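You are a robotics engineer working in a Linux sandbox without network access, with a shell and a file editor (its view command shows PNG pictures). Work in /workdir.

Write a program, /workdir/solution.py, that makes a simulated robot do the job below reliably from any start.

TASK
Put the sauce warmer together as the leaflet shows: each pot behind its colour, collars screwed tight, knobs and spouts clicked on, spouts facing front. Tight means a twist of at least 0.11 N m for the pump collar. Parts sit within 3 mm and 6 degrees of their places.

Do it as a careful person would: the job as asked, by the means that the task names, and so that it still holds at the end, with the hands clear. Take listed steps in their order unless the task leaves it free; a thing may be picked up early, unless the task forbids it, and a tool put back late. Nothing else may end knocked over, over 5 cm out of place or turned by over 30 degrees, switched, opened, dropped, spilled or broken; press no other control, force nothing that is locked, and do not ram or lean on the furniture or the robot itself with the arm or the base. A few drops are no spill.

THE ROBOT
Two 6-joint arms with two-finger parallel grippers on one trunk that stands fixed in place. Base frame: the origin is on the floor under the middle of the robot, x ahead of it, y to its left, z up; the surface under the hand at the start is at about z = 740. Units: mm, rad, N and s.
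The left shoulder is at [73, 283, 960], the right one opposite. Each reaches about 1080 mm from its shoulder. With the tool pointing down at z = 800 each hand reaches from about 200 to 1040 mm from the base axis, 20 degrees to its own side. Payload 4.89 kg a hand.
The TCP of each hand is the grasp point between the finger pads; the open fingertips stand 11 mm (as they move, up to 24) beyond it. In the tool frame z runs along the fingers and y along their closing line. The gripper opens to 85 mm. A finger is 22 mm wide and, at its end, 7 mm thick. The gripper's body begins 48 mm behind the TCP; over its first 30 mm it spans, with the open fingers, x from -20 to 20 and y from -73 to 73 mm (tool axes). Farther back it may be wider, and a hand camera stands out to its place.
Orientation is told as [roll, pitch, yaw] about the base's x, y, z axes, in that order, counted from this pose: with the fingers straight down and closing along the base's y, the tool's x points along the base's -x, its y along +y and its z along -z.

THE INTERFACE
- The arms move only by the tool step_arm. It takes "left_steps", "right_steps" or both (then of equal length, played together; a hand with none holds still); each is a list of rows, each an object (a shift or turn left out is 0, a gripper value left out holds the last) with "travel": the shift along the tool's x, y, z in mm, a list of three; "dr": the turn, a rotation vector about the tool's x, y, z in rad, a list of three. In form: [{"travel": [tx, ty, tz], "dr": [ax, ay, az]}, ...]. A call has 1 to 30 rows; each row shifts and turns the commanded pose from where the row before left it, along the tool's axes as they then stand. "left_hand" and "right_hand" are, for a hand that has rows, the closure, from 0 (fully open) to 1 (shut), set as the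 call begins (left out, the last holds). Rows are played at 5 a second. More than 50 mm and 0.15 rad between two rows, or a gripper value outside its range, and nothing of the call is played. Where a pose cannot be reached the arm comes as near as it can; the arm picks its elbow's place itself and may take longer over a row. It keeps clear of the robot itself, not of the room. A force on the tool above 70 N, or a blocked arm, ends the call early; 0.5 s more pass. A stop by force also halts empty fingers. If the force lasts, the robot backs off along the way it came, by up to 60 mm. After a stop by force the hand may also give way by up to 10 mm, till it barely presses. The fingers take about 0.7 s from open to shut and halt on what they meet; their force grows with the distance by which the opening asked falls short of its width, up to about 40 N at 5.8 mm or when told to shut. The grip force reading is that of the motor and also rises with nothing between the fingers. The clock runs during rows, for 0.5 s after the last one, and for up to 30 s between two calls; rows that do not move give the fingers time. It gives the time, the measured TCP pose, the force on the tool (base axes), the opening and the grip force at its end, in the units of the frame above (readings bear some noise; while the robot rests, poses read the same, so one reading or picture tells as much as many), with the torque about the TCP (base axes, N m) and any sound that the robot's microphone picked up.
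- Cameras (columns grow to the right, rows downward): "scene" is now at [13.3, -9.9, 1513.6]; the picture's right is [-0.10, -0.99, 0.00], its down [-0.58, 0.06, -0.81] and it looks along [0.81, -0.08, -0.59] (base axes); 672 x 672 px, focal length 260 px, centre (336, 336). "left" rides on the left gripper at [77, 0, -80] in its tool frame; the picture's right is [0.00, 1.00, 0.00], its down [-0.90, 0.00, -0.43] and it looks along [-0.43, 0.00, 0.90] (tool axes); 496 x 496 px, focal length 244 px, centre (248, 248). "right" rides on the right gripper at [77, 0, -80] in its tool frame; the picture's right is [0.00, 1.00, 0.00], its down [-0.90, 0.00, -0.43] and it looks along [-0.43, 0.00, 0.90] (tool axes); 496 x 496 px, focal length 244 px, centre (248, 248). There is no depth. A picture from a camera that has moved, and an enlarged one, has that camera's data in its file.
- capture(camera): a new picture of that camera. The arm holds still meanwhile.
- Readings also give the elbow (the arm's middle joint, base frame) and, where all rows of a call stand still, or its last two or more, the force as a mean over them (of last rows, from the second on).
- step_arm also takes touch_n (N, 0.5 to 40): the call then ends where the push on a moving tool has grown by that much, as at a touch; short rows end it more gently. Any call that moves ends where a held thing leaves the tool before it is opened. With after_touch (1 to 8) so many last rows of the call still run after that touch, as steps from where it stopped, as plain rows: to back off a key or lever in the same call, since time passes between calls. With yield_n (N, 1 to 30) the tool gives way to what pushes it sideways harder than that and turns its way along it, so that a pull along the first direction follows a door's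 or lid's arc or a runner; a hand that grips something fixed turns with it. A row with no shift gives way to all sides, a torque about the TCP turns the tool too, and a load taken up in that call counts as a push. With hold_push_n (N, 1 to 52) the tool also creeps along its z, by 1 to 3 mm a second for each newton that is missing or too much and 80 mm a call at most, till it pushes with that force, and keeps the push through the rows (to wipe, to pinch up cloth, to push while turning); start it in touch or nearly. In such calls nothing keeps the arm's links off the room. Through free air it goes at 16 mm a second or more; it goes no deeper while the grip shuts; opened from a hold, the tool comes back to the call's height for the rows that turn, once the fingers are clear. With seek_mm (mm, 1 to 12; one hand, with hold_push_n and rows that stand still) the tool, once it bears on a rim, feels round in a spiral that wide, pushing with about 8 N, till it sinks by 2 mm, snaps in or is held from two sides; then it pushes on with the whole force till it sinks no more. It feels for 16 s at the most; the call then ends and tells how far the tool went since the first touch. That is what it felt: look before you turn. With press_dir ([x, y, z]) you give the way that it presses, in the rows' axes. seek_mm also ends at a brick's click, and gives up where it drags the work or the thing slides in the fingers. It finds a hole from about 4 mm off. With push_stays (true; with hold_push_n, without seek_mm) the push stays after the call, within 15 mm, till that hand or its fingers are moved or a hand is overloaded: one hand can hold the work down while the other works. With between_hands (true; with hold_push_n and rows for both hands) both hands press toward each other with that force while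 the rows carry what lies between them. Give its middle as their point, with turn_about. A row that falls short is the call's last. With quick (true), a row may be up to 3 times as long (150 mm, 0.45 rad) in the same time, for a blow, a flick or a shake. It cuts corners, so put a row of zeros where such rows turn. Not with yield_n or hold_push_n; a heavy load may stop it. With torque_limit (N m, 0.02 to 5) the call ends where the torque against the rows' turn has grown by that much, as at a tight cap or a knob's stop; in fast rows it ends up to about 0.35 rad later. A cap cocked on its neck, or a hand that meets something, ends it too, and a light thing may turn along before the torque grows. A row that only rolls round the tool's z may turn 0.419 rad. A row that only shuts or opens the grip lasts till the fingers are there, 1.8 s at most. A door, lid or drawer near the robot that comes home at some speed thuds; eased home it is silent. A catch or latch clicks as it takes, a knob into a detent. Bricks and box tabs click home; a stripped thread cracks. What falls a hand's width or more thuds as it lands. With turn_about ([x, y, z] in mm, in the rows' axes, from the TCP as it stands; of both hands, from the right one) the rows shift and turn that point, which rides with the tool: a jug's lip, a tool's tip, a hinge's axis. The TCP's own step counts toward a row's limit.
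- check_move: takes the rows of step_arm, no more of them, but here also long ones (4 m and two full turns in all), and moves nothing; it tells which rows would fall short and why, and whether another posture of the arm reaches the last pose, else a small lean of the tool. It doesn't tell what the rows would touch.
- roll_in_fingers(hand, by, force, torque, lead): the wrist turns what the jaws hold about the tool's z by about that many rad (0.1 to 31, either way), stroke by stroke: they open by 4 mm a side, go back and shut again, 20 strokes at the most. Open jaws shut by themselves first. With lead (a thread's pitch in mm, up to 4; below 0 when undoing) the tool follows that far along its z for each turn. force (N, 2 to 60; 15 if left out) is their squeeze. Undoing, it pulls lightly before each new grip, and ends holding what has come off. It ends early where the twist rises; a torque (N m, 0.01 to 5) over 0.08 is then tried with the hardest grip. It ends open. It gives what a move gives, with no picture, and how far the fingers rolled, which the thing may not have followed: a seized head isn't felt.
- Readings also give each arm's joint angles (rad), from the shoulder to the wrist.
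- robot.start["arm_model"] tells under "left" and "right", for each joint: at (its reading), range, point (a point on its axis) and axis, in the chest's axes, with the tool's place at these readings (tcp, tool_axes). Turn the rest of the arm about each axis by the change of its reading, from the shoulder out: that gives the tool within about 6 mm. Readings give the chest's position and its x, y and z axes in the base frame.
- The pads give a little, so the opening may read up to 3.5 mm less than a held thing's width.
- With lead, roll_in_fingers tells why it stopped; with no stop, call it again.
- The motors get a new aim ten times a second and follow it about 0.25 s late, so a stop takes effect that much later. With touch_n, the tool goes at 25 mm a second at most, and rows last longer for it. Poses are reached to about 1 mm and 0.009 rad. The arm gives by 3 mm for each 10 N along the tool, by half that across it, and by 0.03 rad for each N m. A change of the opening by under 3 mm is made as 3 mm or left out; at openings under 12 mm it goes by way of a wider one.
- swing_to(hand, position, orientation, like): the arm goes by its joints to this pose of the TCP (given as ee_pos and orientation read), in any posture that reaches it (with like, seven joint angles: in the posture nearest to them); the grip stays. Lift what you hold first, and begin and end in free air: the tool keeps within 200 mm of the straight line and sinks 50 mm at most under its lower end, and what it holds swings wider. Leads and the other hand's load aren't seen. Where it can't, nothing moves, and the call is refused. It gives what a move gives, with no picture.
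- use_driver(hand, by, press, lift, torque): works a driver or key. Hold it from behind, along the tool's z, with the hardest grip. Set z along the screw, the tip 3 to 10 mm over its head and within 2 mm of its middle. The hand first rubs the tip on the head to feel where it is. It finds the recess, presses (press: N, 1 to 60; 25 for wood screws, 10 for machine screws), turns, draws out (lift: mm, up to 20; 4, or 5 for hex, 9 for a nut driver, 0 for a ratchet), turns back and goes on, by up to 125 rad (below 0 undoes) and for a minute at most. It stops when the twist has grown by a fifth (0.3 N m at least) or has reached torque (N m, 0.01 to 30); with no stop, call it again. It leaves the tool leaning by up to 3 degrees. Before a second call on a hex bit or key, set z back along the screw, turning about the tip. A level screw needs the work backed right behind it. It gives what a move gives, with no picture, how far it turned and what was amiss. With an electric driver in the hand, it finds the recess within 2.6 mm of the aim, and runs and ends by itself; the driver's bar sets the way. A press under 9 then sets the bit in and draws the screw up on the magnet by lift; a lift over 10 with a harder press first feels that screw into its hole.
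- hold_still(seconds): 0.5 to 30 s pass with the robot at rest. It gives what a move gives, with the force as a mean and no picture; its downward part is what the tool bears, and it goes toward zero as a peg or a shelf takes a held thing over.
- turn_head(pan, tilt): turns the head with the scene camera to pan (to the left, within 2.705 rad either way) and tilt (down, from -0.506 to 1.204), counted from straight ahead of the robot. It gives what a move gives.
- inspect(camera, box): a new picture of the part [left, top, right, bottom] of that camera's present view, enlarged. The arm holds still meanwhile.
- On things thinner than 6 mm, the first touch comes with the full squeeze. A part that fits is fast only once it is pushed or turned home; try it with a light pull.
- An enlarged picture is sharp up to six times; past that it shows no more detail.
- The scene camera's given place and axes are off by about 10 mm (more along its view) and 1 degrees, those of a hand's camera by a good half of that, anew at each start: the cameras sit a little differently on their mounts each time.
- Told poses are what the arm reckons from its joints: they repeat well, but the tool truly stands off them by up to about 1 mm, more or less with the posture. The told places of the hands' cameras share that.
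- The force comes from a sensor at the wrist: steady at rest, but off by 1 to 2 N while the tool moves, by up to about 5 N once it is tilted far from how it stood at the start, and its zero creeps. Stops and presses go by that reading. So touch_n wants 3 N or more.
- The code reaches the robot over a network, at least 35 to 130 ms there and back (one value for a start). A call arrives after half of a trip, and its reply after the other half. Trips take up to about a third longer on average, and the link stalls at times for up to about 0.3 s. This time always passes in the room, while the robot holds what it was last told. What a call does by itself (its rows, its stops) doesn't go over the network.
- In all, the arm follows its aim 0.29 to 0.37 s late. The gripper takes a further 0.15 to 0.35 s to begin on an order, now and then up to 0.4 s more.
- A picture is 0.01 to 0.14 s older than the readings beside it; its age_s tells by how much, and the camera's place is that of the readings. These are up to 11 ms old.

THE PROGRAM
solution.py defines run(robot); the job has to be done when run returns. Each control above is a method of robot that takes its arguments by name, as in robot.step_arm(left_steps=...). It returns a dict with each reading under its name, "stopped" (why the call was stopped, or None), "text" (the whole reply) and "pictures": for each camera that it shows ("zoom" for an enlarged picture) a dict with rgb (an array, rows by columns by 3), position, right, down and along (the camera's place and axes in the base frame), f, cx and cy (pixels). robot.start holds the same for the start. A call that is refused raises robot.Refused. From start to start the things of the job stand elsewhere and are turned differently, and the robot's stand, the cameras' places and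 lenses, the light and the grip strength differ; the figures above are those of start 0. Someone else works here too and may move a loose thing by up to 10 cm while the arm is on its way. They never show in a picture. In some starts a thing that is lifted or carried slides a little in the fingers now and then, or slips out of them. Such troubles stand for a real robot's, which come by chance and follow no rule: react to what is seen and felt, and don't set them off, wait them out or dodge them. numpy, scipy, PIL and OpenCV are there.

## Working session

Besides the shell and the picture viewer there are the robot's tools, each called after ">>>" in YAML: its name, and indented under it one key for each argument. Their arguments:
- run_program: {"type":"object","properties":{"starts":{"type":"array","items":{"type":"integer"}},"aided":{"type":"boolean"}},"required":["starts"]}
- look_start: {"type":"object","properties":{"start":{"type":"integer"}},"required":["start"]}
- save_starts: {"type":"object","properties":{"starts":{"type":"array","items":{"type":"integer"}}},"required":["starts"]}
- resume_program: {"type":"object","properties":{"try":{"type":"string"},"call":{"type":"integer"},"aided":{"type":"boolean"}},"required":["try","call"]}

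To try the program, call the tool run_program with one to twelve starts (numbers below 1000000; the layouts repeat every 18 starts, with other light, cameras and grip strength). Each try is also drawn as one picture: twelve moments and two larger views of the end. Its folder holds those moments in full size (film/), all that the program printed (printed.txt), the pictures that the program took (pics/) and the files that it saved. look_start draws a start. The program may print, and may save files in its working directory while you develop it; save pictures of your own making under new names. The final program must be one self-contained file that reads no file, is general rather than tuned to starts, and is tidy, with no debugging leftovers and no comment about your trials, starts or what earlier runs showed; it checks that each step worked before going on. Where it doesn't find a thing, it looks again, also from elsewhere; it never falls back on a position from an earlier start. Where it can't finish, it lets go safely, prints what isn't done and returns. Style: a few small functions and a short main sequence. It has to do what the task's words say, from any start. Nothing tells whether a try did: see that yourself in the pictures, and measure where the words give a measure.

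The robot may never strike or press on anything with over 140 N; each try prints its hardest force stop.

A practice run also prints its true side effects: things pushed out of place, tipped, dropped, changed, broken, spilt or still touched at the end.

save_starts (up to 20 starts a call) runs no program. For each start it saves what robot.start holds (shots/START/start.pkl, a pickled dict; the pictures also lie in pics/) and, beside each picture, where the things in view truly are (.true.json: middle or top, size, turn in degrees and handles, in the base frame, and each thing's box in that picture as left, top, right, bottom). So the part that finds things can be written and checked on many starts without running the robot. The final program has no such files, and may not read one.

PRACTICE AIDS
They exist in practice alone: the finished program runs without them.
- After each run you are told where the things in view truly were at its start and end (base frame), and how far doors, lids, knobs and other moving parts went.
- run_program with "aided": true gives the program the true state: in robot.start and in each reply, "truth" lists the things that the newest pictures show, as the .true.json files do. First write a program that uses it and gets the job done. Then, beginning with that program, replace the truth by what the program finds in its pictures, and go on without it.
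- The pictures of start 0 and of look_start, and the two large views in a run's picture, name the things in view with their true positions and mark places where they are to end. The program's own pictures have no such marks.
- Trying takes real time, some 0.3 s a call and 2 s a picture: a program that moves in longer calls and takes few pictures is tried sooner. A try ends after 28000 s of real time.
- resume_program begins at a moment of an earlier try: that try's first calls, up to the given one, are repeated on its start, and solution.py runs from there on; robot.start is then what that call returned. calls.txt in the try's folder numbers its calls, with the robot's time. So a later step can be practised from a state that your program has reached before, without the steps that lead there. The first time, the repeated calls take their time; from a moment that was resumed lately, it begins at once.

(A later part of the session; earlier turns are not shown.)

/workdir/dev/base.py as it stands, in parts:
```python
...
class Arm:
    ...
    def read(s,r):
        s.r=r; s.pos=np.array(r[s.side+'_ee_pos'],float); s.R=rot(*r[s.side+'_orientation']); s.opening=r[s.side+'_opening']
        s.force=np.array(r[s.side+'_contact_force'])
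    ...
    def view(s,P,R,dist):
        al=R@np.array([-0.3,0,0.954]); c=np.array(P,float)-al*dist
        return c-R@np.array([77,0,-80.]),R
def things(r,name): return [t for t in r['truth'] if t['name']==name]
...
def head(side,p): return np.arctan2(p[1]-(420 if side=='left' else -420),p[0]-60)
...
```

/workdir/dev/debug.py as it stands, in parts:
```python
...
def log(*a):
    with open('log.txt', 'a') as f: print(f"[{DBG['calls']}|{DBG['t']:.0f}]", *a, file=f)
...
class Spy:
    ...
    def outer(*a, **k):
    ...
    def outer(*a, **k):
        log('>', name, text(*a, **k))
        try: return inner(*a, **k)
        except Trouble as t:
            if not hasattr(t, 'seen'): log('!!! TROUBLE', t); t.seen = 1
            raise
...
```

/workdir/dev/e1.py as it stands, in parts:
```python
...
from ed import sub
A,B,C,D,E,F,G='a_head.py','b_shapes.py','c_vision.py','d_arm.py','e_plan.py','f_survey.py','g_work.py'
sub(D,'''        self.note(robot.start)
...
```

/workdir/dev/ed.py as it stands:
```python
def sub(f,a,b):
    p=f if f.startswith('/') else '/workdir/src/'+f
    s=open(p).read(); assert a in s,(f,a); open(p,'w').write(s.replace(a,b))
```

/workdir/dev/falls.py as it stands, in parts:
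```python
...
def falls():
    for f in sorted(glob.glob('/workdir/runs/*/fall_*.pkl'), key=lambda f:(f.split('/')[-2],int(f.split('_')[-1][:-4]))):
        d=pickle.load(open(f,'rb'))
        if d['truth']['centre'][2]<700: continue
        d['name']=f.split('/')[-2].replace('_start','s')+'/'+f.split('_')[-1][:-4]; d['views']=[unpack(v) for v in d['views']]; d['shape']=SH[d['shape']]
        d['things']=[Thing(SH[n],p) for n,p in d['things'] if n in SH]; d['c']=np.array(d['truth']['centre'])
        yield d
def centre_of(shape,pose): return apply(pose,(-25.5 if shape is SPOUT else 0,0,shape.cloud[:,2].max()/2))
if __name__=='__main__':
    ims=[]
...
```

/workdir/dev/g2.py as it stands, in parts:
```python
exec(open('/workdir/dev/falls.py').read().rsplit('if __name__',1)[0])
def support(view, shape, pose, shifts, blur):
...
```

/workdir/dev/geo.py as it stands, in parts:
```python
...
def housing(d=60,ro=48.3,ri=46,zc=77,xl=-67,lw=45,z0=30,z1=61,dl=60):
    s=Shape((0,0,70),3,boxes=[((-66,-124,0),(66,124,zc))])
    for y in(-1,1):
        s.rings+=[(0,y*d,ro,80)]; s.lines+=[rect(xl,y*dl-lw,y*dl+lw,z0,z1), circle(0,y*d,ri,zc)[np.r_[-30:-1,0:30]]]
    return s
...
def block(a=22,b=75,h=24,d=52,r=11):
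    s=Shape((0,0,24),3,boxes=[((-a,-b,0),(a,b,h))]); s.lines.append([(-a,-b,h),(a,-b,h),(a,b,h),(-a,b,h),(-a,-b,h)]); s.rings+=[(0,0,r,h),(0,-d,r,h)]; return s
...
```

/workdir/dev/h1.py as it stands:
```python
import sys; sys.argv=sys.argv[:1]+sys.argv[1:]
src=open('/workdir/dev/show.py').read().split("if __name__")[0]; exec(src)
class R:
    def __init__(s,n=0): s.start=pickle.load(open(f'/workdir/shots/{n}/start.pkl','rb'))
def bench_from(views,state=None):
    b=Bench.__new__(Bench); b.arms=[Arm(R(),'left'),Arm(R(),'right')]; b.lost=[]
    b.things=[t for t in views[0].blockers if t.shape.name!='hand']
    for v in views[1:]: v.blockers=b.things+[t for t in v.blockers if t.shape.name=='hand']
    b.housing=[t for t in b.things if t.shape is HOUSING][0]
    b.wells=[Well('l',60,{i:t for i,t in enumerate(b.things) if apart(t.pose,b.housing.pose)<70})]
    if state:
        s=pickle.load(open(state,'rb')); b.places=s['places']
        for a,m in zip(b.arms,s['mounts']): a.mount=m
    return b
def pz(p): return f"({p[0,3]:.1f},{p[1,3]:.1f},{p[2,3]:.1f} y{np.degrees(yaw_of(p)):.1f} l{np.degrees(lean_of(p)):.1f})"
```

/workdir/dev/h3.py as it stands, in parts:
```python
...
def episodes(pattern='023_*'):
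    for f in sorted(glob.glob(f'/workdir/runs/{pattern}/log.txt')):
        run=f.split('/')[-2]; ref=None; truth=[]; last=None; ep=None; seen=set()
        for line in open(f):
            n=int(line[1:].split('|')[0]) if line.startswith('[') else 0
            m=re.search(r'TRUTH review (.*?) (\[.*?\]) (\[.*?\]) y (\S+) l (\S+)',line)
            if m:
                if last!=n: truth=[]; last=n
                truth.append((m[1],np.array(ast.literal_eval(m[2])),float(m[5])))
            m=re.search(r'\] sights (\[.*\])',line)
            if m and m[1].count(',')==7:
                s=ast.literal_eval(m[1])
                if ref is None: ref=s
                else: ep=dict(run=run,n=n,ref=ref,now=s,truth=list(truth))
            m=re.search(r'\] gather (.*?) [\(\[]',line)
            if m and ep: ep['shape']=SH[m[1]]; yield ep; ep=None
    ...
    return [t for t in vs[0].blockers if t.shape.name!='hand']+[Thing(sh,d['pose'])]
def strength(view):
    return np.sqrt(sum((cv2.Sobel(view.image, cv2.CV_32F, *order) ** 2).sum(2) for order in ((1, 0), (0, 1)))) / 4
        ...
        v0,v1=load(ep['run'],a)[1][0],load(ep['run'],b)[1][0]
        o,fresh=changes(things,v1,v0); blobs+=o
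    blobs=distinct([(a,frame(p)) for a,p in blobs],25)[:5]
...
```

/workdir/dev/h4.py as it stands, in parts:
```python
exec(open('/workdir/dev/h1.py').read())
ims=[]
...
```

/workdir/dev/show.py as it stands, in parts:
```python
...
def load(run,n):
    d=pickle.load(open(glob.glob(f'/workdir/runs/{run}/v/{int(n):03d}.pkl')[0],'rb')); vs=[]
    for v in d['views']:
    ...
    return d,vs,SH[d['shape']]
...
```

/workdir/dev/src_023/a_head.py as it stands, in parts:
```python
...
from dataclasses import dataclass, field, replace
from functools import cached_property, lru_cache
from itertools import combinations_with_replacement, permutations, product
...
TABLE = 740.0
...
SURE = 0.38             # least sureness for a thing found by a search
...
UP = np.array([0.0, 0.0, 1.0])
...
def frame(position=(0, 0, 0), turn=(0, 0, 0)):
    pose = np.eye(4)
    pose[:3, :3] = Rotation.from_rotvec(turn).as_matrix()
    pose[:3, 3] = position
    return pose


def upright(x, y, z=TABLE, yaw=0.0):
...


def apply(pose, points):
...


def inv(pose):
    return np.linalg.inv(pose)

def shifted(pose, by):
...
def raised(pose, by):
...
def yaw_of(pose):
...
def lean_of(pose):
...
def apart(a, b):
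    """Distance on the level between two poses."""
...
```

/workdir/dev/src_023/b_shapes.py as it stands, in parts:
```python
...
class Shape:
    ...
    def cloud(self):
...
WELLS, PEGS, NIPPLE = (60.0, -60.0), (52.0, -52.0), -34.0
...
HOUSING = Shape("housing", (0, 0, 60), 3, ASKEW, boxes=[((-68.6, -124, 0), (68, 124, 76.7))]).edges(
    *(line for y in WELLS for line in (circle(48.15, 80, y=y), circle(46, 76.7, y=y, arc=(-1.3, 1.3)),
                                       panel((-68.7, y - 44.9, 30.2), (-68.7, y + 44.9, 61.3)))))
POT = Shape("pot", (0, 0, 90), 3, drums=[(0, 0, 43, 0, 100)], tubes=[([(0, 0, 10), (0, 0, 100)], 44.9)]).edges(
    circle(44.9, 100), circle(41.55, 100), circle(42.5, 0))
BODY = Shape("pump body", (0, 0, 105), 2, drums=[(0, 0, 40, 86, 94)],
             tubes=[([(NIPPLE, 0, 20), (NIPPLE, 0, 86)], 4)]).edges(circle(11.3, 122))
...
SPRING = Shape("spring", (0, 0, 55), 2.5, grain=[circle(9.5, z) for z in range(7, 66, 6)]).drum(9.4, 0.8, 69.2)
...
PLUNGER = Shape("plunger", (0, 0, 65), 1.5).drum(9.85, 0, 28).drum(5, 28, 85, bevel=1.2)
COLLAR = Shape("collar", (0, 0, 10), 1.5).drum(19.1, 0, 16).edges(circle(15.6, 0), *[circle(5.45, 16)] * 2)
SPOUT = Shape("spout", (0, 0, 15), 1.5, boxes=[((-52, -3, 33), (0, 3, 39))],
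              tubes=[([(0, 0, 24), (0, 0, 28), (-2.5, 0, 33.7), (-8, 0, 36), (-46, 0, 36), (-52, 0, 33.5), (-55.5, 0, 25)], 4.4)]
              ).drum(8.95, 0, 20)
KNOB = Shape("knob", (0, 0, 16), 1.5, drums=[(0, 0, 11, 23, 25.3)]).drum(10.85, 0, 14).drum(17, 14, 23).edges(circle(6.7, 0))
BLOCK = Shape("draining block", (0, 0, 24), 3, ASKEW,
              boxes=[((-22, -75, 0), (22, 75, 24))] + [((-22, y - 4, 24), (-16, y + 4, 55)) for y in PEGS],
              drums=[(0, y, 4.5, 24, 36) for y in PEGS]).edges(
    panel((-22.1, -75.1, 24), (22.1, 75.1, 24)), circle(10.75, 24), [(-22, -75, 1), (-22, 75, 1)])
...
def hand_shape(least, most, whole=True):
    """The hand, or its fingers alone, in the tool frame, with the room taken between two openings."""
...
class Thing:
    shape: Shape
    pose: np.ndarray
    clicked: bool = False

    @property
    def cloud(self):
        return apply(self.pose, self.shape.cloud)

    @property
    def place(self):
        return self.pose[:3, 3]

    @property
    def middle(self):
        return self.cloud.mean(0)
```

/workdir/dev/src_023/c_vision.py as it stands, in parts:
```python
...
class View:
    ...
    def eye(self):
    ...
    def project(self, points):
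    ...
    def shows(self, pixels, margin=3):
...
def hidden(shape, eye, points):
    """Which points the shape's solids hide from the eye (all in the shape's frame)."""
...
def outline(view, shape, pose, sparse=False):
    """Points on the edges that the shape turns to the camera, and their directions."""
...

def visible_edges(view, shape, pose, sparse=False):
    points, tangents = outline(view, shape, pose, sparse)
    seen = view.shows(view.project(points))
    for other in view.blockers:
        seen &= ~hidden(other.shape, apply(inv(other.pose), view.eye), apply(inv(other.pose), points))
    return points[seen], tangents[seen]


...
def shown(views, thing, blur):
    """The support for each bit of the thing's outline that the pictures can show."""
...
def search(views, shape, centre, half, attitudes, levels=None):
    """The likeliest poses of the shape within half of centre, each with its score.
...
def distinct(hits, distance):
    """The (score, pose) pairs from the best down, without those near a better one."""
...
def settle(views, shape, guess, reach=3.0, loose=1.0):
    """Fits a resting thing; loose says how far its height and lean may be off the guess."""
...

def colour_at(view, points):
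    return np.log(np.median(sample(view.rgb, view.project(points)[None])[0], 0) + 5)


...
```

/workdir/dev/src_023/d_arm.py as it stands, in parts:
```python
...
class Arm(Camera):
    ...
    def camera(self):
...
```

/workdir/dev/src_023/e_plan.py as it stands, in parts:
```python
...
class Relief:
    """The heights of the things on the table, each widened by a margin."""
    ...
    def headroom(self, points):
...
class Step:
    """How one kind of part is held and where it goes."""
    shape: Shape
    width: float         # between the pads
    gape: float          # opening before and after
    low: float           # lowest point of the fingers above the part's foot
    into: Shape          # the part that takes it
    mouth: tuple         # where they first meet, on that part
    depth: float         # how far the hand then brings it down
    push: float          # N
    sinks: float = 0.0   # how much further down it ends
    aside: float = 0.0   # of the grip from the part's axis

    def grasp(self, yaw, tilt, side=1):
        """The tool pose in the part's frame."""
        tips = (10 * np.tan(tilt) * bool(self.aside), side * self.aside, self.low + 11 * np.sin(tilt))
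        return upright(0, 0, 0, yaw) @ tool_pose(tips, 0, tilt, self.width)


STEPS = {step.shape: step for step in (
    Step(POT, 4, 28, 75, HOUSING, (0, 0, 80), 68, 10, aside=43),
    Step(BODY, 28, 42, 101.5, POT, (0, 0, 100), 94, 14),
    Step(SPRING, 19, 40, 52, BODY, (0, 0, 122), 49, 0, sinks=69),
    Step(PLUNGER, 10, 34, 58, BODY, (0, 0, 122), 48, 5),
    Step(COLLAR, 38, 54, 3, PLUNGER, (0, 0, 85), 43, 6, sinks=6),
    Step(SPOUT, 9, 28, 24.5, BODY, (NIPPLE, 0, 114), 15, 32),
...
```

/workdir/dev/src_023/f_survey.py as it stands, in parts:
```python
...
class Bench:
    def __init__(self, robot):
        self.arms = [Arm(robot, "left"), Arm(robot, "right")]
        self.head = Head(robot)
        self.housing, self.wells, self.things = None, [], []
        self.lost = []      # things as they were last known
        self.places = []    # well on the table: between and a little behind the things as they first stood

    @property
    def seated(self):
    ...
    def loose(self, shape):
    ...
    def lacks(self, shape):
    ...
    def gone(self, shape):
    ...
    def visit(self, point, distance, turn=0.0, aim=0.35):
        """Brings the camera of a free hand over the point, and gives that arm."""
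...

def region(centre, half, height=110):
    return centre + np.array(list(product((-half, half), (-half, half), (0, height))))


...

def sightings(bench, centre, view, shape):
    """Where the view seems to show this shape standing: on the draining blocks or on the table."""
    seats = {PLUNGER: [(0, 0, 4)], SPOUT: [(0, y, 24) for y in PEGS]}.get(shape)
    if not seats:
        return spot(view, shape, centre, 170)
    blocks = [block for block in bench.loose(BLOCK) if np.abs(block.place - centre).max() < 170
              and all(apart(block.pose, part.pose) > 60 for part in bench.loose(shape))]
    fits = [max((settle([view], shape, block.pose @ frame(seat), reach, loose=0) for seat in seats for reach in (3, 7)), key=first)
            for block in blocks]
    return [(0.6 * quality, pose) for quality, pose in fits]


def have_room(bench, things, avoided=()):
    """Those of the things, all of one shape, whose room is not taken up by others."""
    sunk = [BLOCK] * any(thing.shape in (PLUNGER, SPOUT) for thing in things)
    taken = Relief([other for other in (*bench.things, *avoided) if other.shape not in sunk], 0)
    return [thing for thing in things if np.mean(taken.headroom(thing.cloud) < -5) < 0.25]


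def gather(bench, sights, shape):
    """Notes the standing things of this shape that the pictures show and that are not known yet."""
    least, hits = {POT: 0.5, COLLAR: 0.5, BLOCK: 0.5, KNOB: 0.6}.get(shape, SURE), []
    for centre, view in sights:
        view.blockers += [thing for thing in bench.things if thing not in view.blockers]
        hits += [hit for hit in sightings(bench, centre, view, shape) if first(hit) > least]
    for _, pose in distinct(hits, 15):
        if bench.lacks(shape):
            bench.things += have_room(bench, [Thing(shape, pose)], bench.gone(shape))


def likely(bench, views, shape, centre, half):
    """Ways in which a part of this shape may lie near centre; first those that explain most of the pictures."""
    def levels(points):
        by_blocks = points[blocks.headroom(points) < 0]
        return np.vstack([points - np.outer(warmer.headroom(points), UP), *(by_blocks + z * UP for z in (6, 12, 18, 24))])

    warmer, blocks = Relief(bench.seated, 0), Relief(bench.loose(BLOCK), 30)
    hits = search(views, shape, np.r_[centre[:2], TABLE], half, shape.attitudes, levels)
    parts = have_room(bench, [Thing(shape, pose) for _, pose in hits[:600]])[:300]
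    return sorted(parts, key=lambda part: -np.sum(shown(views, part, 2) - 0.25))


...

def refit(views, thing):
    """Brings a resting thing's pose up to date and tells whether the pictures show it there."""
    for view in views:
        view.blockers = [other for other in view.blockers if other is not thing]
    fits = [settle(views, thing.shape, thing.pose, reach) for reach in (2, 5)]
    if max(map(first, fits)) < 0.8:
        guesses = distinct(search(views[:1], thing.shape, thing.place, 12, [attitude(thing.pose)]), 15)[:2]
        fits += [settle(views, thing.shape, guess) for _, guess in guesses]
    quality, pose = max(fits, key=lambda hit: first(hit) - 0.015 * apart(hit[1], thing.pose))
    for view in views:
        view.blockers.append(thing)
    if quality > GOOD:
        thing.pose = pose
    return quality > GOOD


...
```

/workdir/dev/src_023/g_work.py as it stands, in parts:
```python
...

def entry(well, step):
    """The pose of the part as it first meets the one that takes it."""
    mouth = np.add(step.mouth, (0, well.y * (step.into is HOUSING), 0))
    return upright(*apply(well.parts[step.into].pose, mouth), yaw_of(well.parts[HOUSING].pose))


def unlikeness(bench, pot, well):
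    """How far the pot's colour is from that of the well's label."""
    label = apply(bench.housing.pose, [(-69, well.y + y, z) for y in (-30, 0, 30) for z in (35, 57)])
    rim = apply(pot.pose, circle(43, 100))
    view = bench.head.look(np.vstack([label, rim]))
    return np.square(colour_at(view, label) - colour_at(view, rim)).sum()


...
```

View /workdir/dev/m.png

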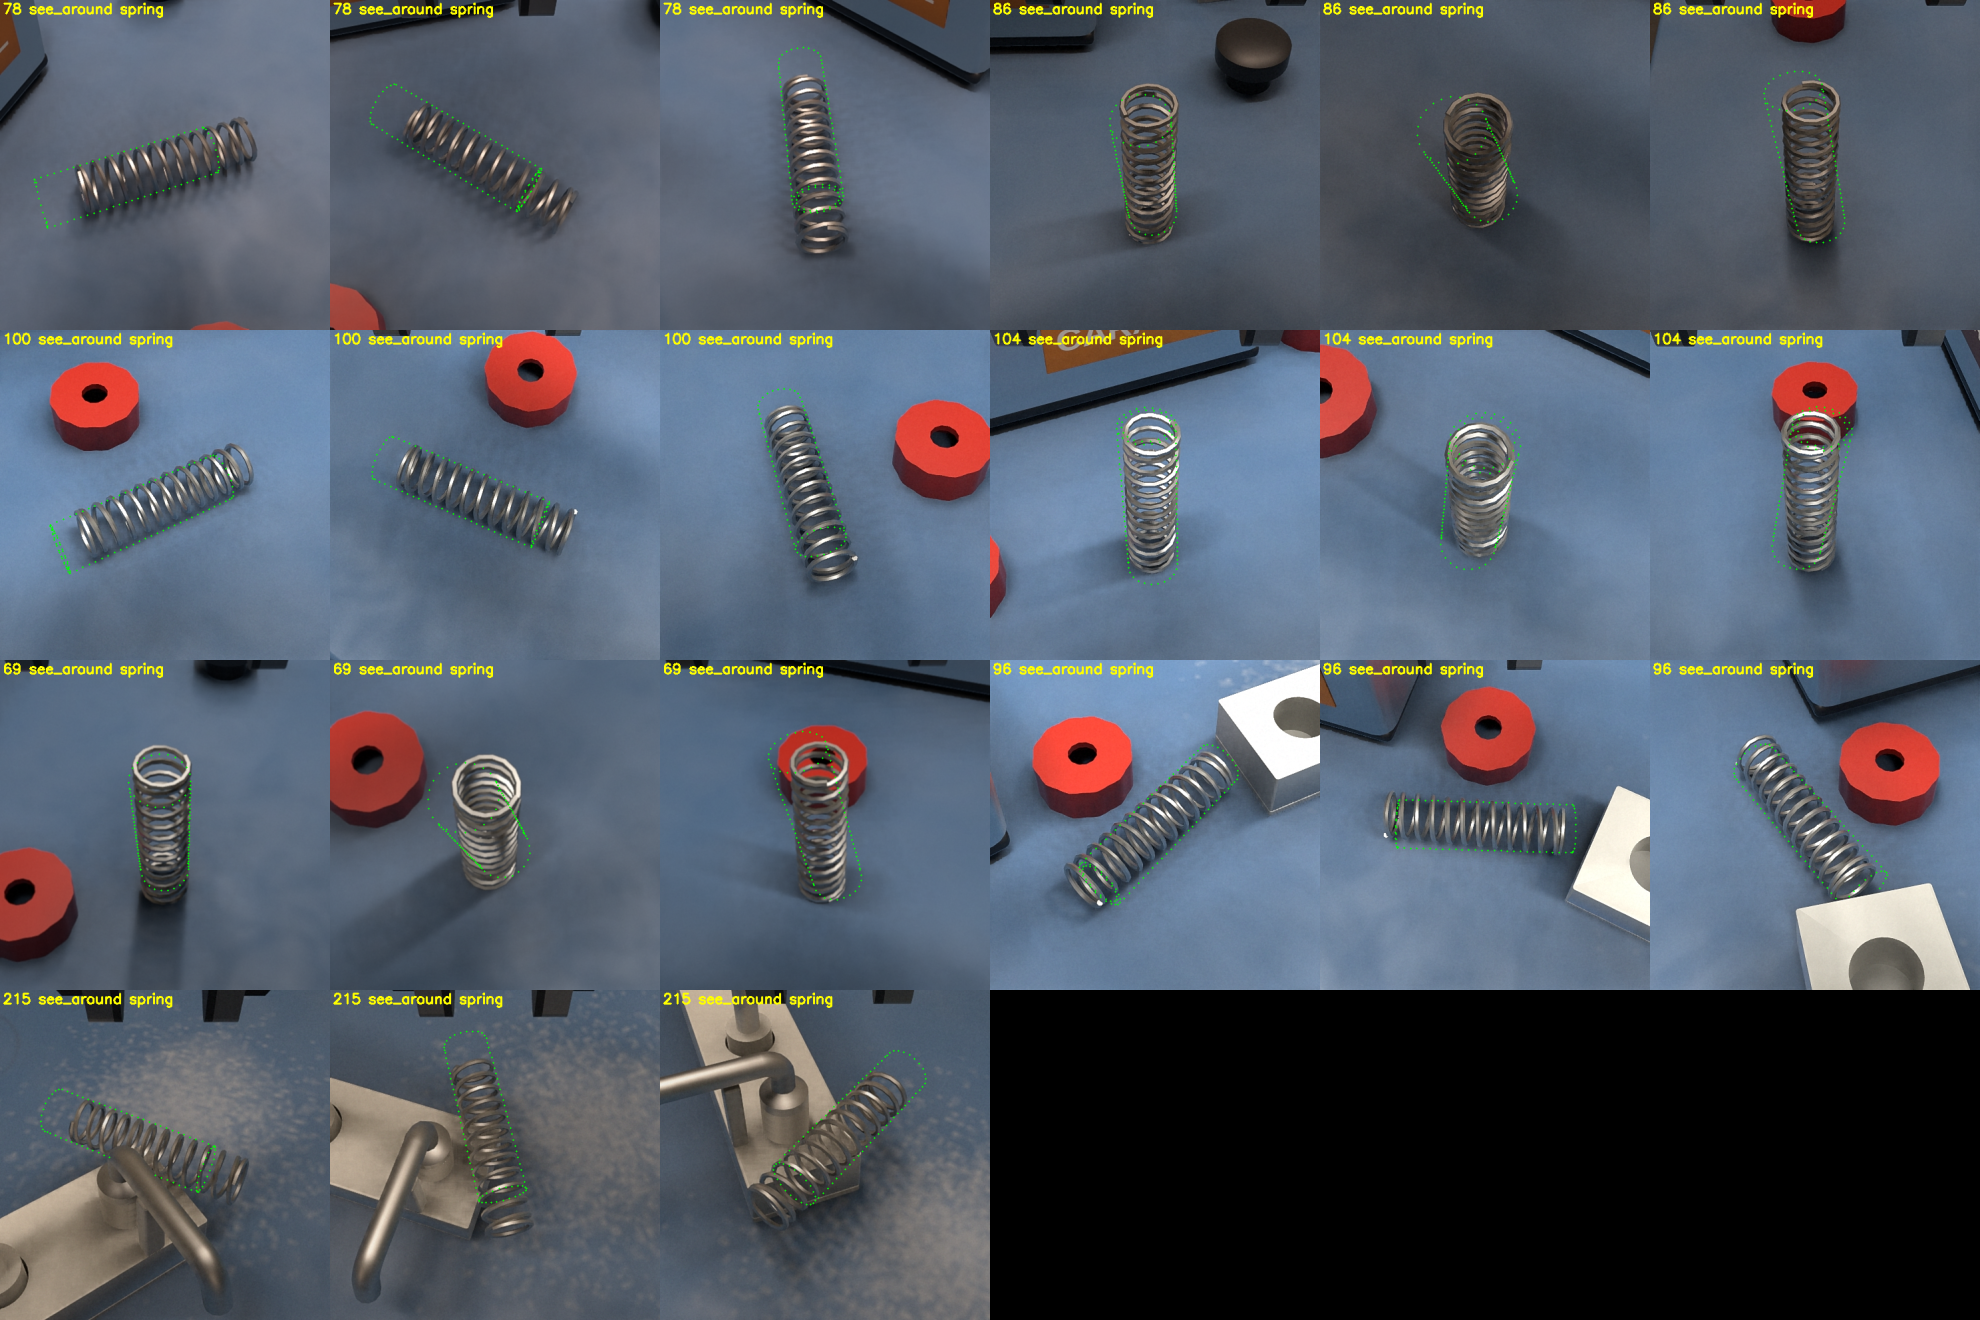

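```bash
cd /workdir; cat dev/ed.py; python3 - <<'EOF'
exec(open('/workdir/dev/ed.py').read())
s=open('src/f_survey.py').read()
a=s.index('def have_room'); b=s.index('def gather')
s=s[:a]+'''def have_room(bench, things, avoided=()):
    """Those of the things whose room is not taken up by others; a block's holes are free."""
    taken = Relief([*bench.things, *avoided], 0)
    holes = [apply(block.pose, (0, y, 0))[:2] for block in bench.loose(BLOCK) for y in (0, *PEGS)] or [(0, 0)]
    return [thing for thing in things for cloud in [thing.cloud]
            if np.mean((taken.headroom(cloud) < -5) & (cdist(cloud[:, :2], holes).min(1) > 13)) < 0.2]


'''+s[b:]
a=s.index('def likely'); b=s.index('def refit')
s=s[:a]+'''def likely(bench, views, shape, centre):
    """Ways in which a part of this shape may lie near centre; first those that explain most of the pictures."""
    def levels(points):
        by_blocks = points[blocks.headroom(points) < 0]
        return np.vstack([points - np.outer(warmer.headroom(points), UP), *(by_blocks + z * UP for z in (6, 12, 18, 24))])

    warmer, blocks = Relief(bench.seated, 0), Relief(bench.loose(BLOCK), 30)
    hits = search(views, shape, centre, 38, shape.attitudes, levels)
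    parts = have_room(bench, [Thing(shape, pose) for _, pose in hits[:2000]])[:300]
    return sorted(parts, key=lambda part: -np.sum(shown(views, part, 2) - 0.25))


def see_around(bench, shape, point):
    """Looks closely from three sides, and notes the part if it lies in any way near this point of the table."""
    centre, size, fits = np.r_[point[:2], TABLE], np.ptp(shape.cloud, axis=0).max(), []
    height = -Relief(bench.seated, 20).headroom(centre[None])[0] + 0.6 * size
    arms = (bench.visit(centre + height / 2 * UP, 240, turn) for turn in (-0.9, 0, 0.9))
    views = [arm.look(region(centre, 15 + size / 2, height), [*bench.things, arm.fingers], 0) for arm in arms]
    for part in likely(bench, views, shape, centre)[:20]:
        quality, part.pose = settle(views, shape, part.pose, 5, loose=20)
        bits = shown(views, part, 1)
        if quality and have_room(bench, [part]):
            fits.append((quality * np.sum(bits - 0.25), quality * bits.mean(), part))
    _, sureness, part = max(fits, key=first, default=(0, 0, None))
    if sureness > (0.28 if shape is SPRING else SURE):
        if shape is SPRING and part.pose[:3, 2] @ (-0.3, 0, 1) < 0:    # either end will do as its top
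            part.pose = part.pose @ frame((0, 0, 70), (np.pi, 0, 0))
        if lean_of(part.pose) < 0.04:
            part.pose = upright(*part.place, yaw_of(part.pose))
        bench.things.append(part)


def see_in_place(bench, lost):
    """Notes a part that was lost over its place as seated, if it is seen there."""
    if lost.well and apart(lost.pose, seat(lost)) < 25 and (lost.clicked or lost.shape is not SPOUT):
        lost.pose = seat(lost)
        if lost.shape is SPRING or refit([bench.look(bench.visit(lost.middle, 260), lost)], lost):
            lost.well.parts[lost.shape] = lost
            bench.things.append(lost)


def find_lost(bench, sights, lost):
    """Looks for a part in its place, where it was last, where the table has changed, and where the head cannot see."""
    shape, last = lost.shape, np.r_[lost.middle[:2], TABLE]
    changes = [(300, frame(last))] + [change for view, before in zip(sights, bench.first_sights)
                                      for change in new_edges(view, before, set(bench.things) - set(bench.loose(BLOCK)))]
    changes = [(amount / (100 + apart(pose, lost.pose)), pose) for amount, pose in changes if amount > 100 and pose[0, 3] > 560]
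    around = last + 70 * np.array(sorted(product(range(-3, 4), range(-3, 4), [0]), key=np.linalg.norm)[1:])
    looks = [partial(see_around, bench, shape, pose[:3, 3]) for _, pose in distinct(changes, 25)[:5]]
    looks.insert(len(looks) * (shape is SPRING), partial(see_in_place, bench, lost))    # a spring cannot be seen in the pump
    looks += [partial(see_around, bench, shape, point) for point in around[covered(sights[0], bench.things, around + 15 * UP)][:10]]
    for look in looks:
        if bench.lacks(shape):
            with suppress(Trouble):
                look()


def find_hidden(bench, shape):
    """Looks with the hands for a standing part that the head has not seen."""
    for x, y in product((110, -130), (0, 220, -220, 440, -440)):
        if bench.lacks(shape):
            with suppress(Trouble):
                centre = bench.housing.place + (x, y, 0)
                arm = bench.visit(centre, 320, aim=0.1)
                gather(bench, [arm.look(region(centre, 150, 50), [*bench.things, arm.fingers], margin=0)], shape)


def take_stock(bench):
    """Looks, from ever new places, until two of each part are known."""
    missing = list(filter(bench.lacks, (POT, BODY, BLOCK, COLLAR, KNOB, PLUNGER, SPOUT, SPRING)))
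    tiles = [np.array([x, y, TABLE]) for x in (700, 980) for y in (-340, -40, 260, 560)]
    sights = [bench.head.look(region(centre, 165), margin=0) for centre in tiles if missing]
    bench.first_sights = bench.first_sights or sights
    for shape in missing:
        if not (shape in (COLLAR, KNOB) and bench.gone(shape)):    # these may have turned over
            gather(bench, sights, shape)
    for shape in filter(bench.lacks, STEPS):
        if bench.gone(shape):
            find_lost(bench, sights, bench.gone(shape)[-1])
        else:
            find_hidden(bench, shape)


'''+s[b:]
open('src/f_survey.py','w').write(s)
sub('f_survey.py','def sightings(bench, centre, view, shape):','def sightings(bench, view, shape):')
sub('f_survey.py','''    seats = {PLUNGER: [(0, 0, 4)], SPOUT: [(0, y, 24) for y in PEGS]}.get(shape)
''','''    centre, seats = np.r_[view.focus[:2], TABLE], {PLUNGER: [(0, 0, 4)], SPOUT: [(0, y, 24) for y in PEGS]}.get(shape)
''')
sub('f_survey.py','for centre, view in sights:','for view in sights:')
sub('f_survey.py','sightings(bench, centre, view, shape) if','sightings(bench, view, shape) if')
sub('f_survey.py','''        self.places = []    # well on the table: between and a little behind the things as they first stood
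''','''        self.places = []    # well on the table: between and a little behind the things as they first stood
        self.first_sights = []
''')
sub('f_survey.py','''def region(centre''','''def entry(well, step):
    """The pose of the part as it first meets the one that takes it."""
    mouth = np.add(step.mouth, (0, well.y * (step.into is HOUSING), 0))
    return upright(*apply(well.parts[step.into].pose, mouth), yaw_of(well.parts[HOUSING].pose))


def seat(part):
    """The pose in which a part rests in the well for which it is meant."""
    step = STEPS[part.shape]
    return upright(*raised(entry(part.well, step), -step.depth - step.sinks)[:3, 3], yaw_of(part.pose))


def region(centre''')
s=open('src/g_work.py').read(); a=s.index('def entry'); b=s.index('def unlikeness'); open('src/g_work.py','w').write(s[:a]+s[b:])
sub('e_plan.py','Step(COLLAR, 38, 54, 3, PLUNGER, (0, 0, 85), 43, 6, sinks=6)','Step(COLLAR, 38, 54, 3, PLUNGER, (0, 0, 85), 43, 6)')
sub('e_plan.py','# how much further down it ends','# how much further it drops when let go')
sub('a_head.py','cached_property, lru_cache','cached_property, lru_cache, partial')
sub('b_shapes.py','''    clicked: bool = False
''','''    well: object = None    # for which it is meant
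    clicked: bool = False
''')
sub('c_vision.py','''def visible_edges(view, shape, pose, sparse=False):
    points, tangents = outline(view, shape, pose, sparse)
    seen = view.shows(view.project(points))
    for other in view.blockers:
        seen &= ~hidden(other.shape, apply(inv(other.pose), view.eye), apply(inv(other.pose), points))
    return points[seen], tangents[seen]
''','''def covered(view, things, points):
    """Which points these things hide in the view."""
    return np.any([hidden(thing.shape, apply(inv(thing.pose), view.eye), apply(inv(thing.pose), points)) for thing in things], 0)


def visible_edges(view, shape, pose, sparse=False):
    points, tangents = outline(view, shape, pose, sparse)
    seen = view.shows(view.project(points)) & ~covered(view, view.blockers, points)
    return points[seen], tangents[seen]
''')
sub('c_vision.py','''def colour_at(''','''def new_edges(view, before, things):
    """Places on the table where the view has edges that neither the earlier one nor these things account for,
    each with their area."""
    def square(mm):
        return np.ones((2 * int(mm * scale) + 1,) * 2, np.uint8)

    scale = view.scale(view.focus)
    now, then = (np.linalg.norm(np.gradient(v.image, axis=(0, 1)), axis=(0, 3)) * 2 for v in (view, before))
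    new = (now > 0.5 + 1.5 * cv2.dilate(then, square(2))).astype(np.uint8)
    for points in (apply(thing.pose, solid) for thing in things for solid in thing.shape.solids):
        hull = cv2.convexHull(view.project(points).astype(np.int32))
        cv2.fillConvexPoly(new, hull, 0)
        cv2.polylines(new, [hull], True, 0, 2 * len(square(4)))
    count, labels = cv2.connectedComponents(cv2.dilate(new, square(8)))
    for label in range(1, count):
        pixels = np.argwhere(new * (labels == label))[:, ::-1]
        ray = view.camera[:3, :3] @ np.r_[pixels.mean(0) - view.centre, view.f]
        yield len(pixels) / scale ** 2, frame(view.eye + ray * (TABLE + 20 - view.eye[2]) / ray[2])


def colour_at(''')
EOF
sed -i 's/^def strength/def strength_old/' dev/h3.py; python3 - <<'EOF'
s=open('/workdir/dev/h3.py').read()
s=s.replace("o,fresh=changes(things,v1,v0); blobs+=o","blobs+=[(a,p[:3,3]) for a,p in new_edges(v1,v0,[t for t in things if t.shape is not BLOCK]) if p[0,3]>560]")
open('/workdir/dev/h3.py','w').write(s)
EOF
OMP_NUM_THREADS=1 python3 dev/h3.py | cut -c1-170
```

```text
def sub(f,a,b):
    p=f if f.startswith('/') else '/workdir/src/'+f
    s=open(p).read(); assert a in s,(f,a); open(p,'w').write(s.replace(a,b))
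start27 101 pot [([891, -11, 802], 0.0)] 581@207[1011 -179]
start27 329 pot [([891, -11, 802], 0.0)] 586@207[1011 -179]
start27 557 pot [([891, -11, 802], 0.0)] 581@207[1011 -179] 4@893[640 846]
start27 787 pot [([891, -11, 802], 0.0)] 583@207[1011 -179]
start27 1015 pot [([891, -11, 802], 0.0)] 582@207[1011 -179]
start28 82 pot [([917, -211, 790], 0.0)] 860@59[ 972 -230] 392@38 348@103[ 998 -273] 209@77[ 993 -206] 111@65[ 856 -186]
start28 188 pump body [([897, 482, 801], 0.0)] 507@73[955 524] 293@696[ 989 -207] 45@17 27@155[1048  511] 1@337[569 402]
start28 261 pump body [([972, -421, 801], 0.0)] 296@214[ 990 -208] 131@114[1075 -470] 98@993[990 571] 17@77[1028 -474] 11@44[ 927 -416]
start28 719 spout [([745, 515, 748], 105.0)] 1412@15 292@763[ 989 -207] 212@999[1079 -498] 98@252[990 571] 64@196[808 329]
start28 850 spout [([778, -283, 770], 90.0)] 557@24 296@225[ 989 -208] 257@122[ 758 -162] 216@371[1079 -498] 136@47[ 787 -237]
start29 76 pot [([852, -70, 790], 0.0)] 906@37
start29 163 pump body [([927, 418, 778], 76.0)] 2601@21 813@33 223@147[1049  498] 3@517[618 832]
start29 229 pump body [([829, -116, 777], 76.0)] 2907@16 632@64[ 868 -166] 223@653[1049  498] 2@971[617 832]
start29 333 pump body [([946, -284, 801], 0.0)] 225@790[1049  498] 44@52[ 997 -279] 1@57[ 992 -316] 0@140[1085 -276]
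start29 381 pump body [([946, -281, 801], 0.0)] 224@787[1049  498] 83@58[1003 -277]
start29 479 spring [([752, -210, 773], 90.0)] 633@334[1066 -322] 448@16 227@769[1049  498] 89@328[1070 -287] 13@47[ 796 -194]
start29 813 spout [([770, 449, 784], 28.0)] 642@826[1066 -321] 375@53[819 468] 224@284[1049  498] 90@796[1070 -287] 72@58[799 399]
start29 858 spout [([775, 449, 785], 1.0)] 635@824[1066 -322] 222@279[1049  498] 222@46[817 467] 91@794[1070 -287] 62@55[799 399]
start29 919 spout [([765, 145, 878], 0.0), ([665, -214, 748], 105.0)] 1343@25 637@416[1066 -322] 226@454[1049  498] 94@413[1070 -287] 68@311[798 454]
start30 90 pot [([918, 349, 790], 0.0)] 1452@88[998 384] 1160@101[998 409] 142@568[1030 -207] 79@69[852 327]
start30 129 pot [([925, 262, 790], 0.0)] 1642@59[983 272] 144@481[1030 -207]
start30 244 spring [([697, 38, 750], 90.0)] 631@5 143@414[1030 -207] 104@614[996 573] 10@414[ 793 -364] 2@836[676 873]
start30 490 spring [([697, 38, 750], 90.0)] 630@5 142@414[1030 -207] 104@614[996 573] 13@415[ 795 -365] 0@434[ 866 -361]
start30 721 spring [([697, 38, 750], 90.0)] 626@5 143@414[1030 -207] 104@614[996 573] 11@416[ 795 -366] 2@435[ 867 -361]
start31 149 pump body [([887, -336, 778], 76.0)] 2221@18 1040@754[1069  395] 202@587[969 245] 10@63[ 894 -273] 1@999[598 821]
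start31 215 pump body [([863, 246, 801], 0.0)] 1044@255[1069  395] 1029@68[925 272]
start31 345 plunger [([952, -300, 749], 95.0)] 1045@706[1069  395] 931@19 223@31 202@546[969 245] 58@609[729 266]
start31 411 plunger [([952, -300, 749], 95.0)] 1045@706[1069  395] 934@19 221@31 203@546[969 245] 57@609[729 266]
start31 443 plunger [([952, -300, 749], 95.0)] 1043@706[1069  395] 936@19 222@31 201@546[969 245] 57@609[729 266]
start32 168 spring [([868, 317, 750], 90.0)] 1366@12 400@32 118@227[779 525] 3@158[971 198]
start32 255 spring [([757, -193, 750], 90.0)] 1060@14 119@719[779 525] 3@446[971 198]
start32 384 plunger [([748, -327, 794], 26.0)] 341@33 117@853[779 525] 54@565[786 236] 3@571[971 198]
start32 700 spout [([737, 286, 787], 30.0)] 175@43[776 302] 118@243[779 525] 54@605[ 763 -318] 53@70[786 236] 4@251[971 198]
start33 182 spring [([736, 115, 750], 90.0)] 1149@13 584@16
start33 577 spout [([818, 474, 775], 79.0), ([851, 247, 878], 0.0)] 365@19 56@53[847 429] 49@316[859 -68] 46@369[ 852 -121]
start34 199 pump body [([914, -273, 801], 0.0)] 230@201[1022 -104] 173@89[ 985 -326] 107@840[1125  539] 49@27 48@129[1007 -361]
start34 364 draining block [] 234@999[1022 -104] 111@999[1125  539]
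start34 567 draining block [] 230@999[1022 -104] 108@999[1124  539] 62@999[836 340] 1@999[ 760 -171]
start34 657 draining block [] 231@999[1022 -104] 113@999[1124  539] 62@999[836 340] 55@999[ 767 -184] 1@999[698 177]
start34 808 draining block [] 291@999[729  74] 230@999[1022 -104] 107@999[1125  539] 62@999[836 340] 57@999[ 767 -184]
start34 997 spout [([814, 148, 878], 0.0), ([679, -204, 748], 105.0)] 1338@12 373@32 233@328[1022 -104] 104@500[1124  539] 88@255[834 402]
```

```bash
cd /workdir; cat > dev/h5.py <<'EOF'
exec(open('/workdir/dev/h1.py').read())
exec(open('/workdir/dev/falls.py').read().split('\n',1)[1].split('if __name__')[0])
import re
def cases(pattern):
    for f in sorted(glob.glob(f'/workdir/runs/{pattern}/log.txt')):
        run=f.split('/')[-2]; far=0
        for line in open(f):
            m=re.search(r'see_around (\D+) (\d+) .*T d\((.*?)\) y\S+ l(\S+)',line)
            if not m: continue
            d,vs,sh=load(run,m[2]); c=centre_of(sh,d['pose'])-np.array(eval(m[3]))
            near=np.linalg.norm((vs[1].focus-c)[:2])<45
            if not near:
                far+=1
                if far>4: continue
            yield run[4:]+'/'+m[2],sh,vs,c,float(m[4]),near
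    if pattern=='023_*':
      for d in falls():
        if len(d['views'])>3 and (d['truth']['tilt']>3 or d['shape'] is PLUNGER and d['c'][2]>790):
            for v in d['views']: v.focus=d['c']
            yield d['name'],d['shape'],[d['views'][k] for k in (2,0,3)],d['c'],d['truth']['tilt'],True
class Fake:
    fingers=Thing(hand_shape(0,1,False),frame((0,0,5000)))
    def __init__(s,v): s.v=v
    def look(s,*a): return s.v
def run_case(sh,vs,point):
    b=bench_from(vs); it=iter(vs); b.visit=lambda *a,**k:Fake(next(it)); n=len(b.things)
    global LAST; LAST=[]
    see_around(b,sh,point)
    return b,(b.things[-1] if len(b.things)>n else None)
if __name__=='__main__':
  src=open('/workdir/src/f_survey.py').read(); a=src.index('def see_around'); e=src.index('def see_in_place')
  exec(src[a:e].replace("    if sureness >","    LAST.append((sureness,part))\n    if sureness >"))
  rng=np.random.default_rng(0)
  for i,(name,sh,vs,c,tilt,near) in enumerate(cases(sys.argv[2] if len(sys.argv)>2 else '023_*')):
    if i%2!=int(sys.argv[1]) or (len(sys.argv)>3 and sh.name not in sys.argv[3]): continue
    t0=time.time(); point=c+rng.uniform(-18,18,3) if near else vs[1].focus
    b,part=run_case(sh,vs,point); s,p=LAST[0]
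    e=np.linalg.norm(centre_of(sh,p.pose)-c) if p else 99; l=np.degrees(lean_of(p.pose)) if p else 0
    ok=e<3.5 and (abs(l-tilt)<5 or sh is SPRING and abs(180-l-tilt)<5)
    print('ok  ' if ok and part else 'MISS' if near and not part else 'none' if not part else 'BAD ',f"{name:12s}{sh.name:10s} {'near' if near else 'far '} l{tilt:<5.0f} e{e:.1f} l{l:.0f} sure {s:.2f} {time.time()-t0:.0f}s",flush=True)
EOF
export OMP_NUM_THREADS=1; (timeout 560 python3 dev/h5.py 0 > dev/o1.txt 2>&1 & timeout 560 python3 dev/h5.py 1 > dev/o2.txt 2>&1; wait); cat dev/o1.txt dev/o2.txt | sort | grep -v "^ok" ; cat dev/o1.txt dev/o2.txt | grep "^ok" | awk '{print $3, $(NF-1), $NF}' | sort | tr '\n' ';'
```

```text
BAD  start28/247 spout      near l48    e40.7 l0 sure 0.53 25s
BAD  start29/316 spout      near l28    e34.8 l152 sure 0.42 28s
BAD  start32/135 plunger    near l26    e1.7 l32 sure 0.38 8s
MISS start27/105 pot        near l0     e61.8 l174 sure 0.16 5s
MISS start27/106 pot        near l0     e83.8 l60 sure 0.15 5s
MISS start27/108 pot        near l0     e73.3 l167 sure 0.14 5s
MISS start27/164 pot        near l0     e91.6 l59 sure 0.20 5s
MISS start27/165 pot        near l0     e82.2 l152 sure 0.17 5s
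MISS start27/167 pot        near l0     e74.9 l104 sure 0.15 5s
MISS start27/180 pot        near l0     e99.0 l180 sure 0.26 5s
MISS start27/222 pot        near l0     e91.1 l135 sure 0.16 5s
MISS start27/226 pot        near l0     e73.6 l167 sure 0.13 5s
MISS start27/281 pot        near l0     e66.1 l178 sure 0.12 5s
MISS start27/283 pot        near l0     e63.5 l176 sure 0.14 5s
MISS start27/286 pot        near l0     e62.5 l175 sure 0.15 5s
MISS start27/45  pot        near l0     e64.0 l175 sure 0.16 6s
MISS start27/47  pot        near l0     e65.6 l179 sure 0.12 5s
MISS start27/49  pot        near l0     e93.0 l61 sure 0.23 5s
MISS start27/51  pot        near l0     e63.1 l175 sure 0.17 5s
MISS start27/63  pot        near l0     e98.9 l179 sure 0.28 5s
MISS start28/253 spout      near l15    e1.3 l27 sure 0.30 26s
MISS start29/315 spout      near l28    e3.9 l19 sure 0.35 29s
MISS start29/362 spout      near l31    e1.6 l35 sure 0.36 30s
MISS start30/143 spring     near l0     e13.3 l153 sure 0.07 24s
MISS start30/144 spring     near l0     e12.9 l153 sure 0.05 24s
none start27/46  pot        far  l0     e187.5 l121 sure 0.13 6s
none start27/50  pot        far  l0     e145.9 l117 sure 0.14 5s
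none start27/53  pot        far  l0     e99.5 l178 sure 0.16 5s
none start27/54  pot        far  l0     e97.5 l177 sure 0.15 5s
none start30/116 spring     far  l90    e222.2 l86 sure 0.04 25s
none start30/117 spring     far  l90    e148.8 l47 sure 0.03 23s
none start30/119 spring     far  l90    e52.8 l14 sure 0.03 24s
none start30/120 spring     far  l90    e175.2 l49 sure 0.05 23s
none start31/137 plunger    far  l95    e174.6 l103 sure 0.10 7s
none start31/138 plunger    far  l95    e218.8 l97 sure 0.12 6s
none start31/139 plunger    far  l95    e213.1 l91 sure 0.11 7s
none start31/179 plunger    far  l95    e157.1 l90 sure 0.07 7s
none start32/224 spout      far  l30    e83.2 l170 sure 0.17 31s
none start33/69  spring     far  l90    e126.4 l33 sure 0.02 25s
none start33/70  spring     far  l90    e169.2 l29 sure 0.07 26s
none start33/71  spring     far  l90    e19.8 l90 sure 0.20 27s
collar 0.67 5s;collar 0.68 5s;collar 0.73 6s;knob 0.82 6s;pot 0.72 5s;pot 0.88 6s;pump 0.49 10s;pump 0.52 11s;pump 0.53 9s;pump 0.55 10s;pump 0.57 10s;pump 0.58 10s;pump 0.58 10s;pump 0.59 9s;pump 0.60 10s;pump 0.62 9s;spout 0.53 33s;spout 0.55 33s;spout 0.57 27s;spout 0.58 28s;spout 0.59 16s;spout 0.61 11s;spout 0.61 11s;spout 0.61 25s;spout 0.63 12s;spring 0.33 26s;spring 0.35 25s;spring 0.35 25s;spring 0.40 27s;spring 0.47 28s;spring 0.48 27s;spring 0.51 28s;spring 0.59 23s;spring 0.61 25s;
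```

```bash
cd /workdir; python3 - <<'EOF'
exec(open('/workdir/dev/ed.py').read())
s=open('src/f_survey.py').read()
a=s.index('def have_room'); b=s.index('def gather')
s=s[:a]+'''def have_room(bench, things, avoided=()):
    """Those of the things whose room is not taken up by others; a block's holes are free."""
    blocks = bench.loose(BLOCK)
    pierced, solid = Relief(blocks, 0), Relief({*bench.things, *avoided} - set(blocks), 0)
    holes = [apply(block.pose, (0, y, 0))[:2] for block in blocks for y in (0, *PEGS)] or [(0, 0)]

    def taken(points):
        return (solid.headroom(points) < -5) | (pierced.headroom(points) < -5) & (cdist(points[:, :2], holes).min(1) > 13)

    return [thing for thing in things if taken(thing.cloud).mean() < 0.2]


'''+s[b:]
a=s.index('def see_around'); b=s.index('def see_in_place')
s=s[:a]+'''def best_fit(bench, views, parts):
    """Fits each of these guesses, and gives the one that explains most, with its sureness."""
    fits = []
    for part in parts:
        quality, part.pose = settle(views, part.shape, part.pose, 5, loose=20)
        bits = shown(views, part, 1)
        if quality and have_room(bench, [part]):
            fits.append((quality * np.sum(bits - 0.25), quality * bits.mean(), part))
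    return max(fits, key=first, default=(0, 0, None))[1:]


def see_around(bench, shape, point):
    """Looks closely from three sides, and notes the part if it lies in any way near this point of the table."""
    centre, size = np.r_[point[:2], TABLE], np.ptp(shape.cloud, axis=0).max()
    height = 0.6 * size - Relief(bench.seated, 20).headroom(centre[None])[0]
    arms = (bench.visit(centre + height / 2 * UP, 240, turn) for turn in (-0.9, 0, 0.9))
    views = [arm.look(region(centre, 15 + size / 2, height), [*bench.things, arm.fingers], 0) for arm in arms]
    sureness, part = best_fit(bench, views, likely(bench, views, shape, centre)[:16])
    if sureness > 0.2:
        tipped = (frame(part.middle, turn) @ shifted(part.pose, -part.middle) for turn in 0.15 * np.r_[np.eye(3), -np.eye(3)])
        sureness, part = best_fit(bench, views, [part, *(Thing(shape, pose) for pose in tipped)])
    if sureness > (0.28 if shape is SPRING else SURE):
        if shape is SPRING and part.pose[:3, 2] @ (-0.3, 0, 1) < 0:    # either end will do as its top
            part.pose = part.pose @ frame((0, 0, 70), (np.pi, 0, 0))
        if lean_of(part.pose) < 0.04:
            part.pose = upright(*part.place, yaw_of(part.pose))
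        bench.things.append(part)


'''+s[b:]
open('src/f_survey.py','w').write(s)
s=open('dev/h5.py').read()
s=s.replace('''.replace("    if sureness >","    LAST.append((sureness,part))\\n    if sureness >")''','''.replace("    if sureness > (","    LAST.append((sureness,part))\\n    if sureness > (")''')
s=s.replace("if i%2!=int(sys.argv[1]) or","if not near and sh is SPRING or 'start27' in name or i%2!=int(sys.argv[1]) or")
open('dev/h5.py','w').write(s)
EOF
export OMP_NUM_THREADS=1; (timeout 570 python3 dev/h5.py 0 '023_*' "spout plunger" > dev/o1.txt 2>&1 & timeout 570 python3 dev/h5.py 1 '023_*' "spout plunger" > dev/o2.txt 2>&1; wait); cat dev/o1.txt dev/o2.txt | sort | grep -v "^ok" ; cat dev/o1.txt dev/o2.txt | grep "^ok" | awk '{print $3, $(NF-1), $NF}' | sort | tr '\n' ';'
```

```text
MISS 020s0/3     plunger    near l95    e1.2 l95 sure 0.35 5s
MISS 020s16/9    spout      near l77    e8.6 l58 sure 0.33 24s
MISS 020s2/3     plunger    near l92    e48.6 l35 sure 0.10 3s
MISS start28/253 spout      near l15    e26.0 l68 sure 0.15 23s
MISS start34/138 plunger    near l0     e27.1 l89 sure 0.08 8s
MISS start34/139 plunger    near l0     e24.7 l123 sure 0.12 9s
MISS start34/141 plunger    near l0     e16.8 l73 sure 0.15 9s
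MISS start34/142 plunger    near l0     e24.6 l105 sure 0.14 8s
MISS start34/143 plunger    near l0     e47.3 l81 sure 0.20 9s
MISS start34/157 plunger    near l0     e0.9 l0 sure 0.36 6s
none start31/137 plunger    far  l95    e174.6 l103 sure 0.10 7s
none start31/138 plunger    far  l95    e218.8 l97 sure 0.12 7s
none start31/139 plunger    far  l95    e213.1 l91 sure 0.11 7s
none start31/179 plunger    far  l95    e157.1 l90 sure 0.07 7s
none start32/224 spout      far  l30    e83.2 l170 sure 0.17 37s
none start34/145 plunger    far  l0     e260.9 l75 sure 0.12 6s
none start34/146 plunger    far  l0     e264.8 l94 sure 0.14 5s
none start34/147 plunger    far  l0     e217.4 l150 sure 0.28 7s
none start34/149 plunger    far  l0     e331.9 l90 sure 0.10 5s
plunger 0.43 5s;plunger 0.46 6s;plunger 0.48 6s;plunger 0.53 9s;plunger 0.56 6s;plunger 0.58 5s;plunger 0.61 10s;plunger 0.62 6s;plunger 0.64 6s;spout 0.39 11s;spout 0.40 22s;spout 0.43 23s;spout 0.44 21s;spout 0.46 13s;spout 0.49 20s;spout 0.49 25s;spout 0.49 32s;spout 0.50 21s;spout 0.50 22s;spout 0.51 20s;spout 0.51 23s;spout 0.53 17s;spout 0.53 23s;spout 0.53 36s;spout 0.56 14s;spout 0.56 22s;spout 0.56 30s;spout 0.56 31s;spout 0.57 30s;spout 0.58 14s;spout 0.58 26s;spout 0.58 33s;spout 0.59 14s;spout 0.61 14s;spout 0.61 28s;spout 0.61 33s;spout 0.61 35s;spout 0.62 14s;spout 0.62 35s;spout 0.63 13s;
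```

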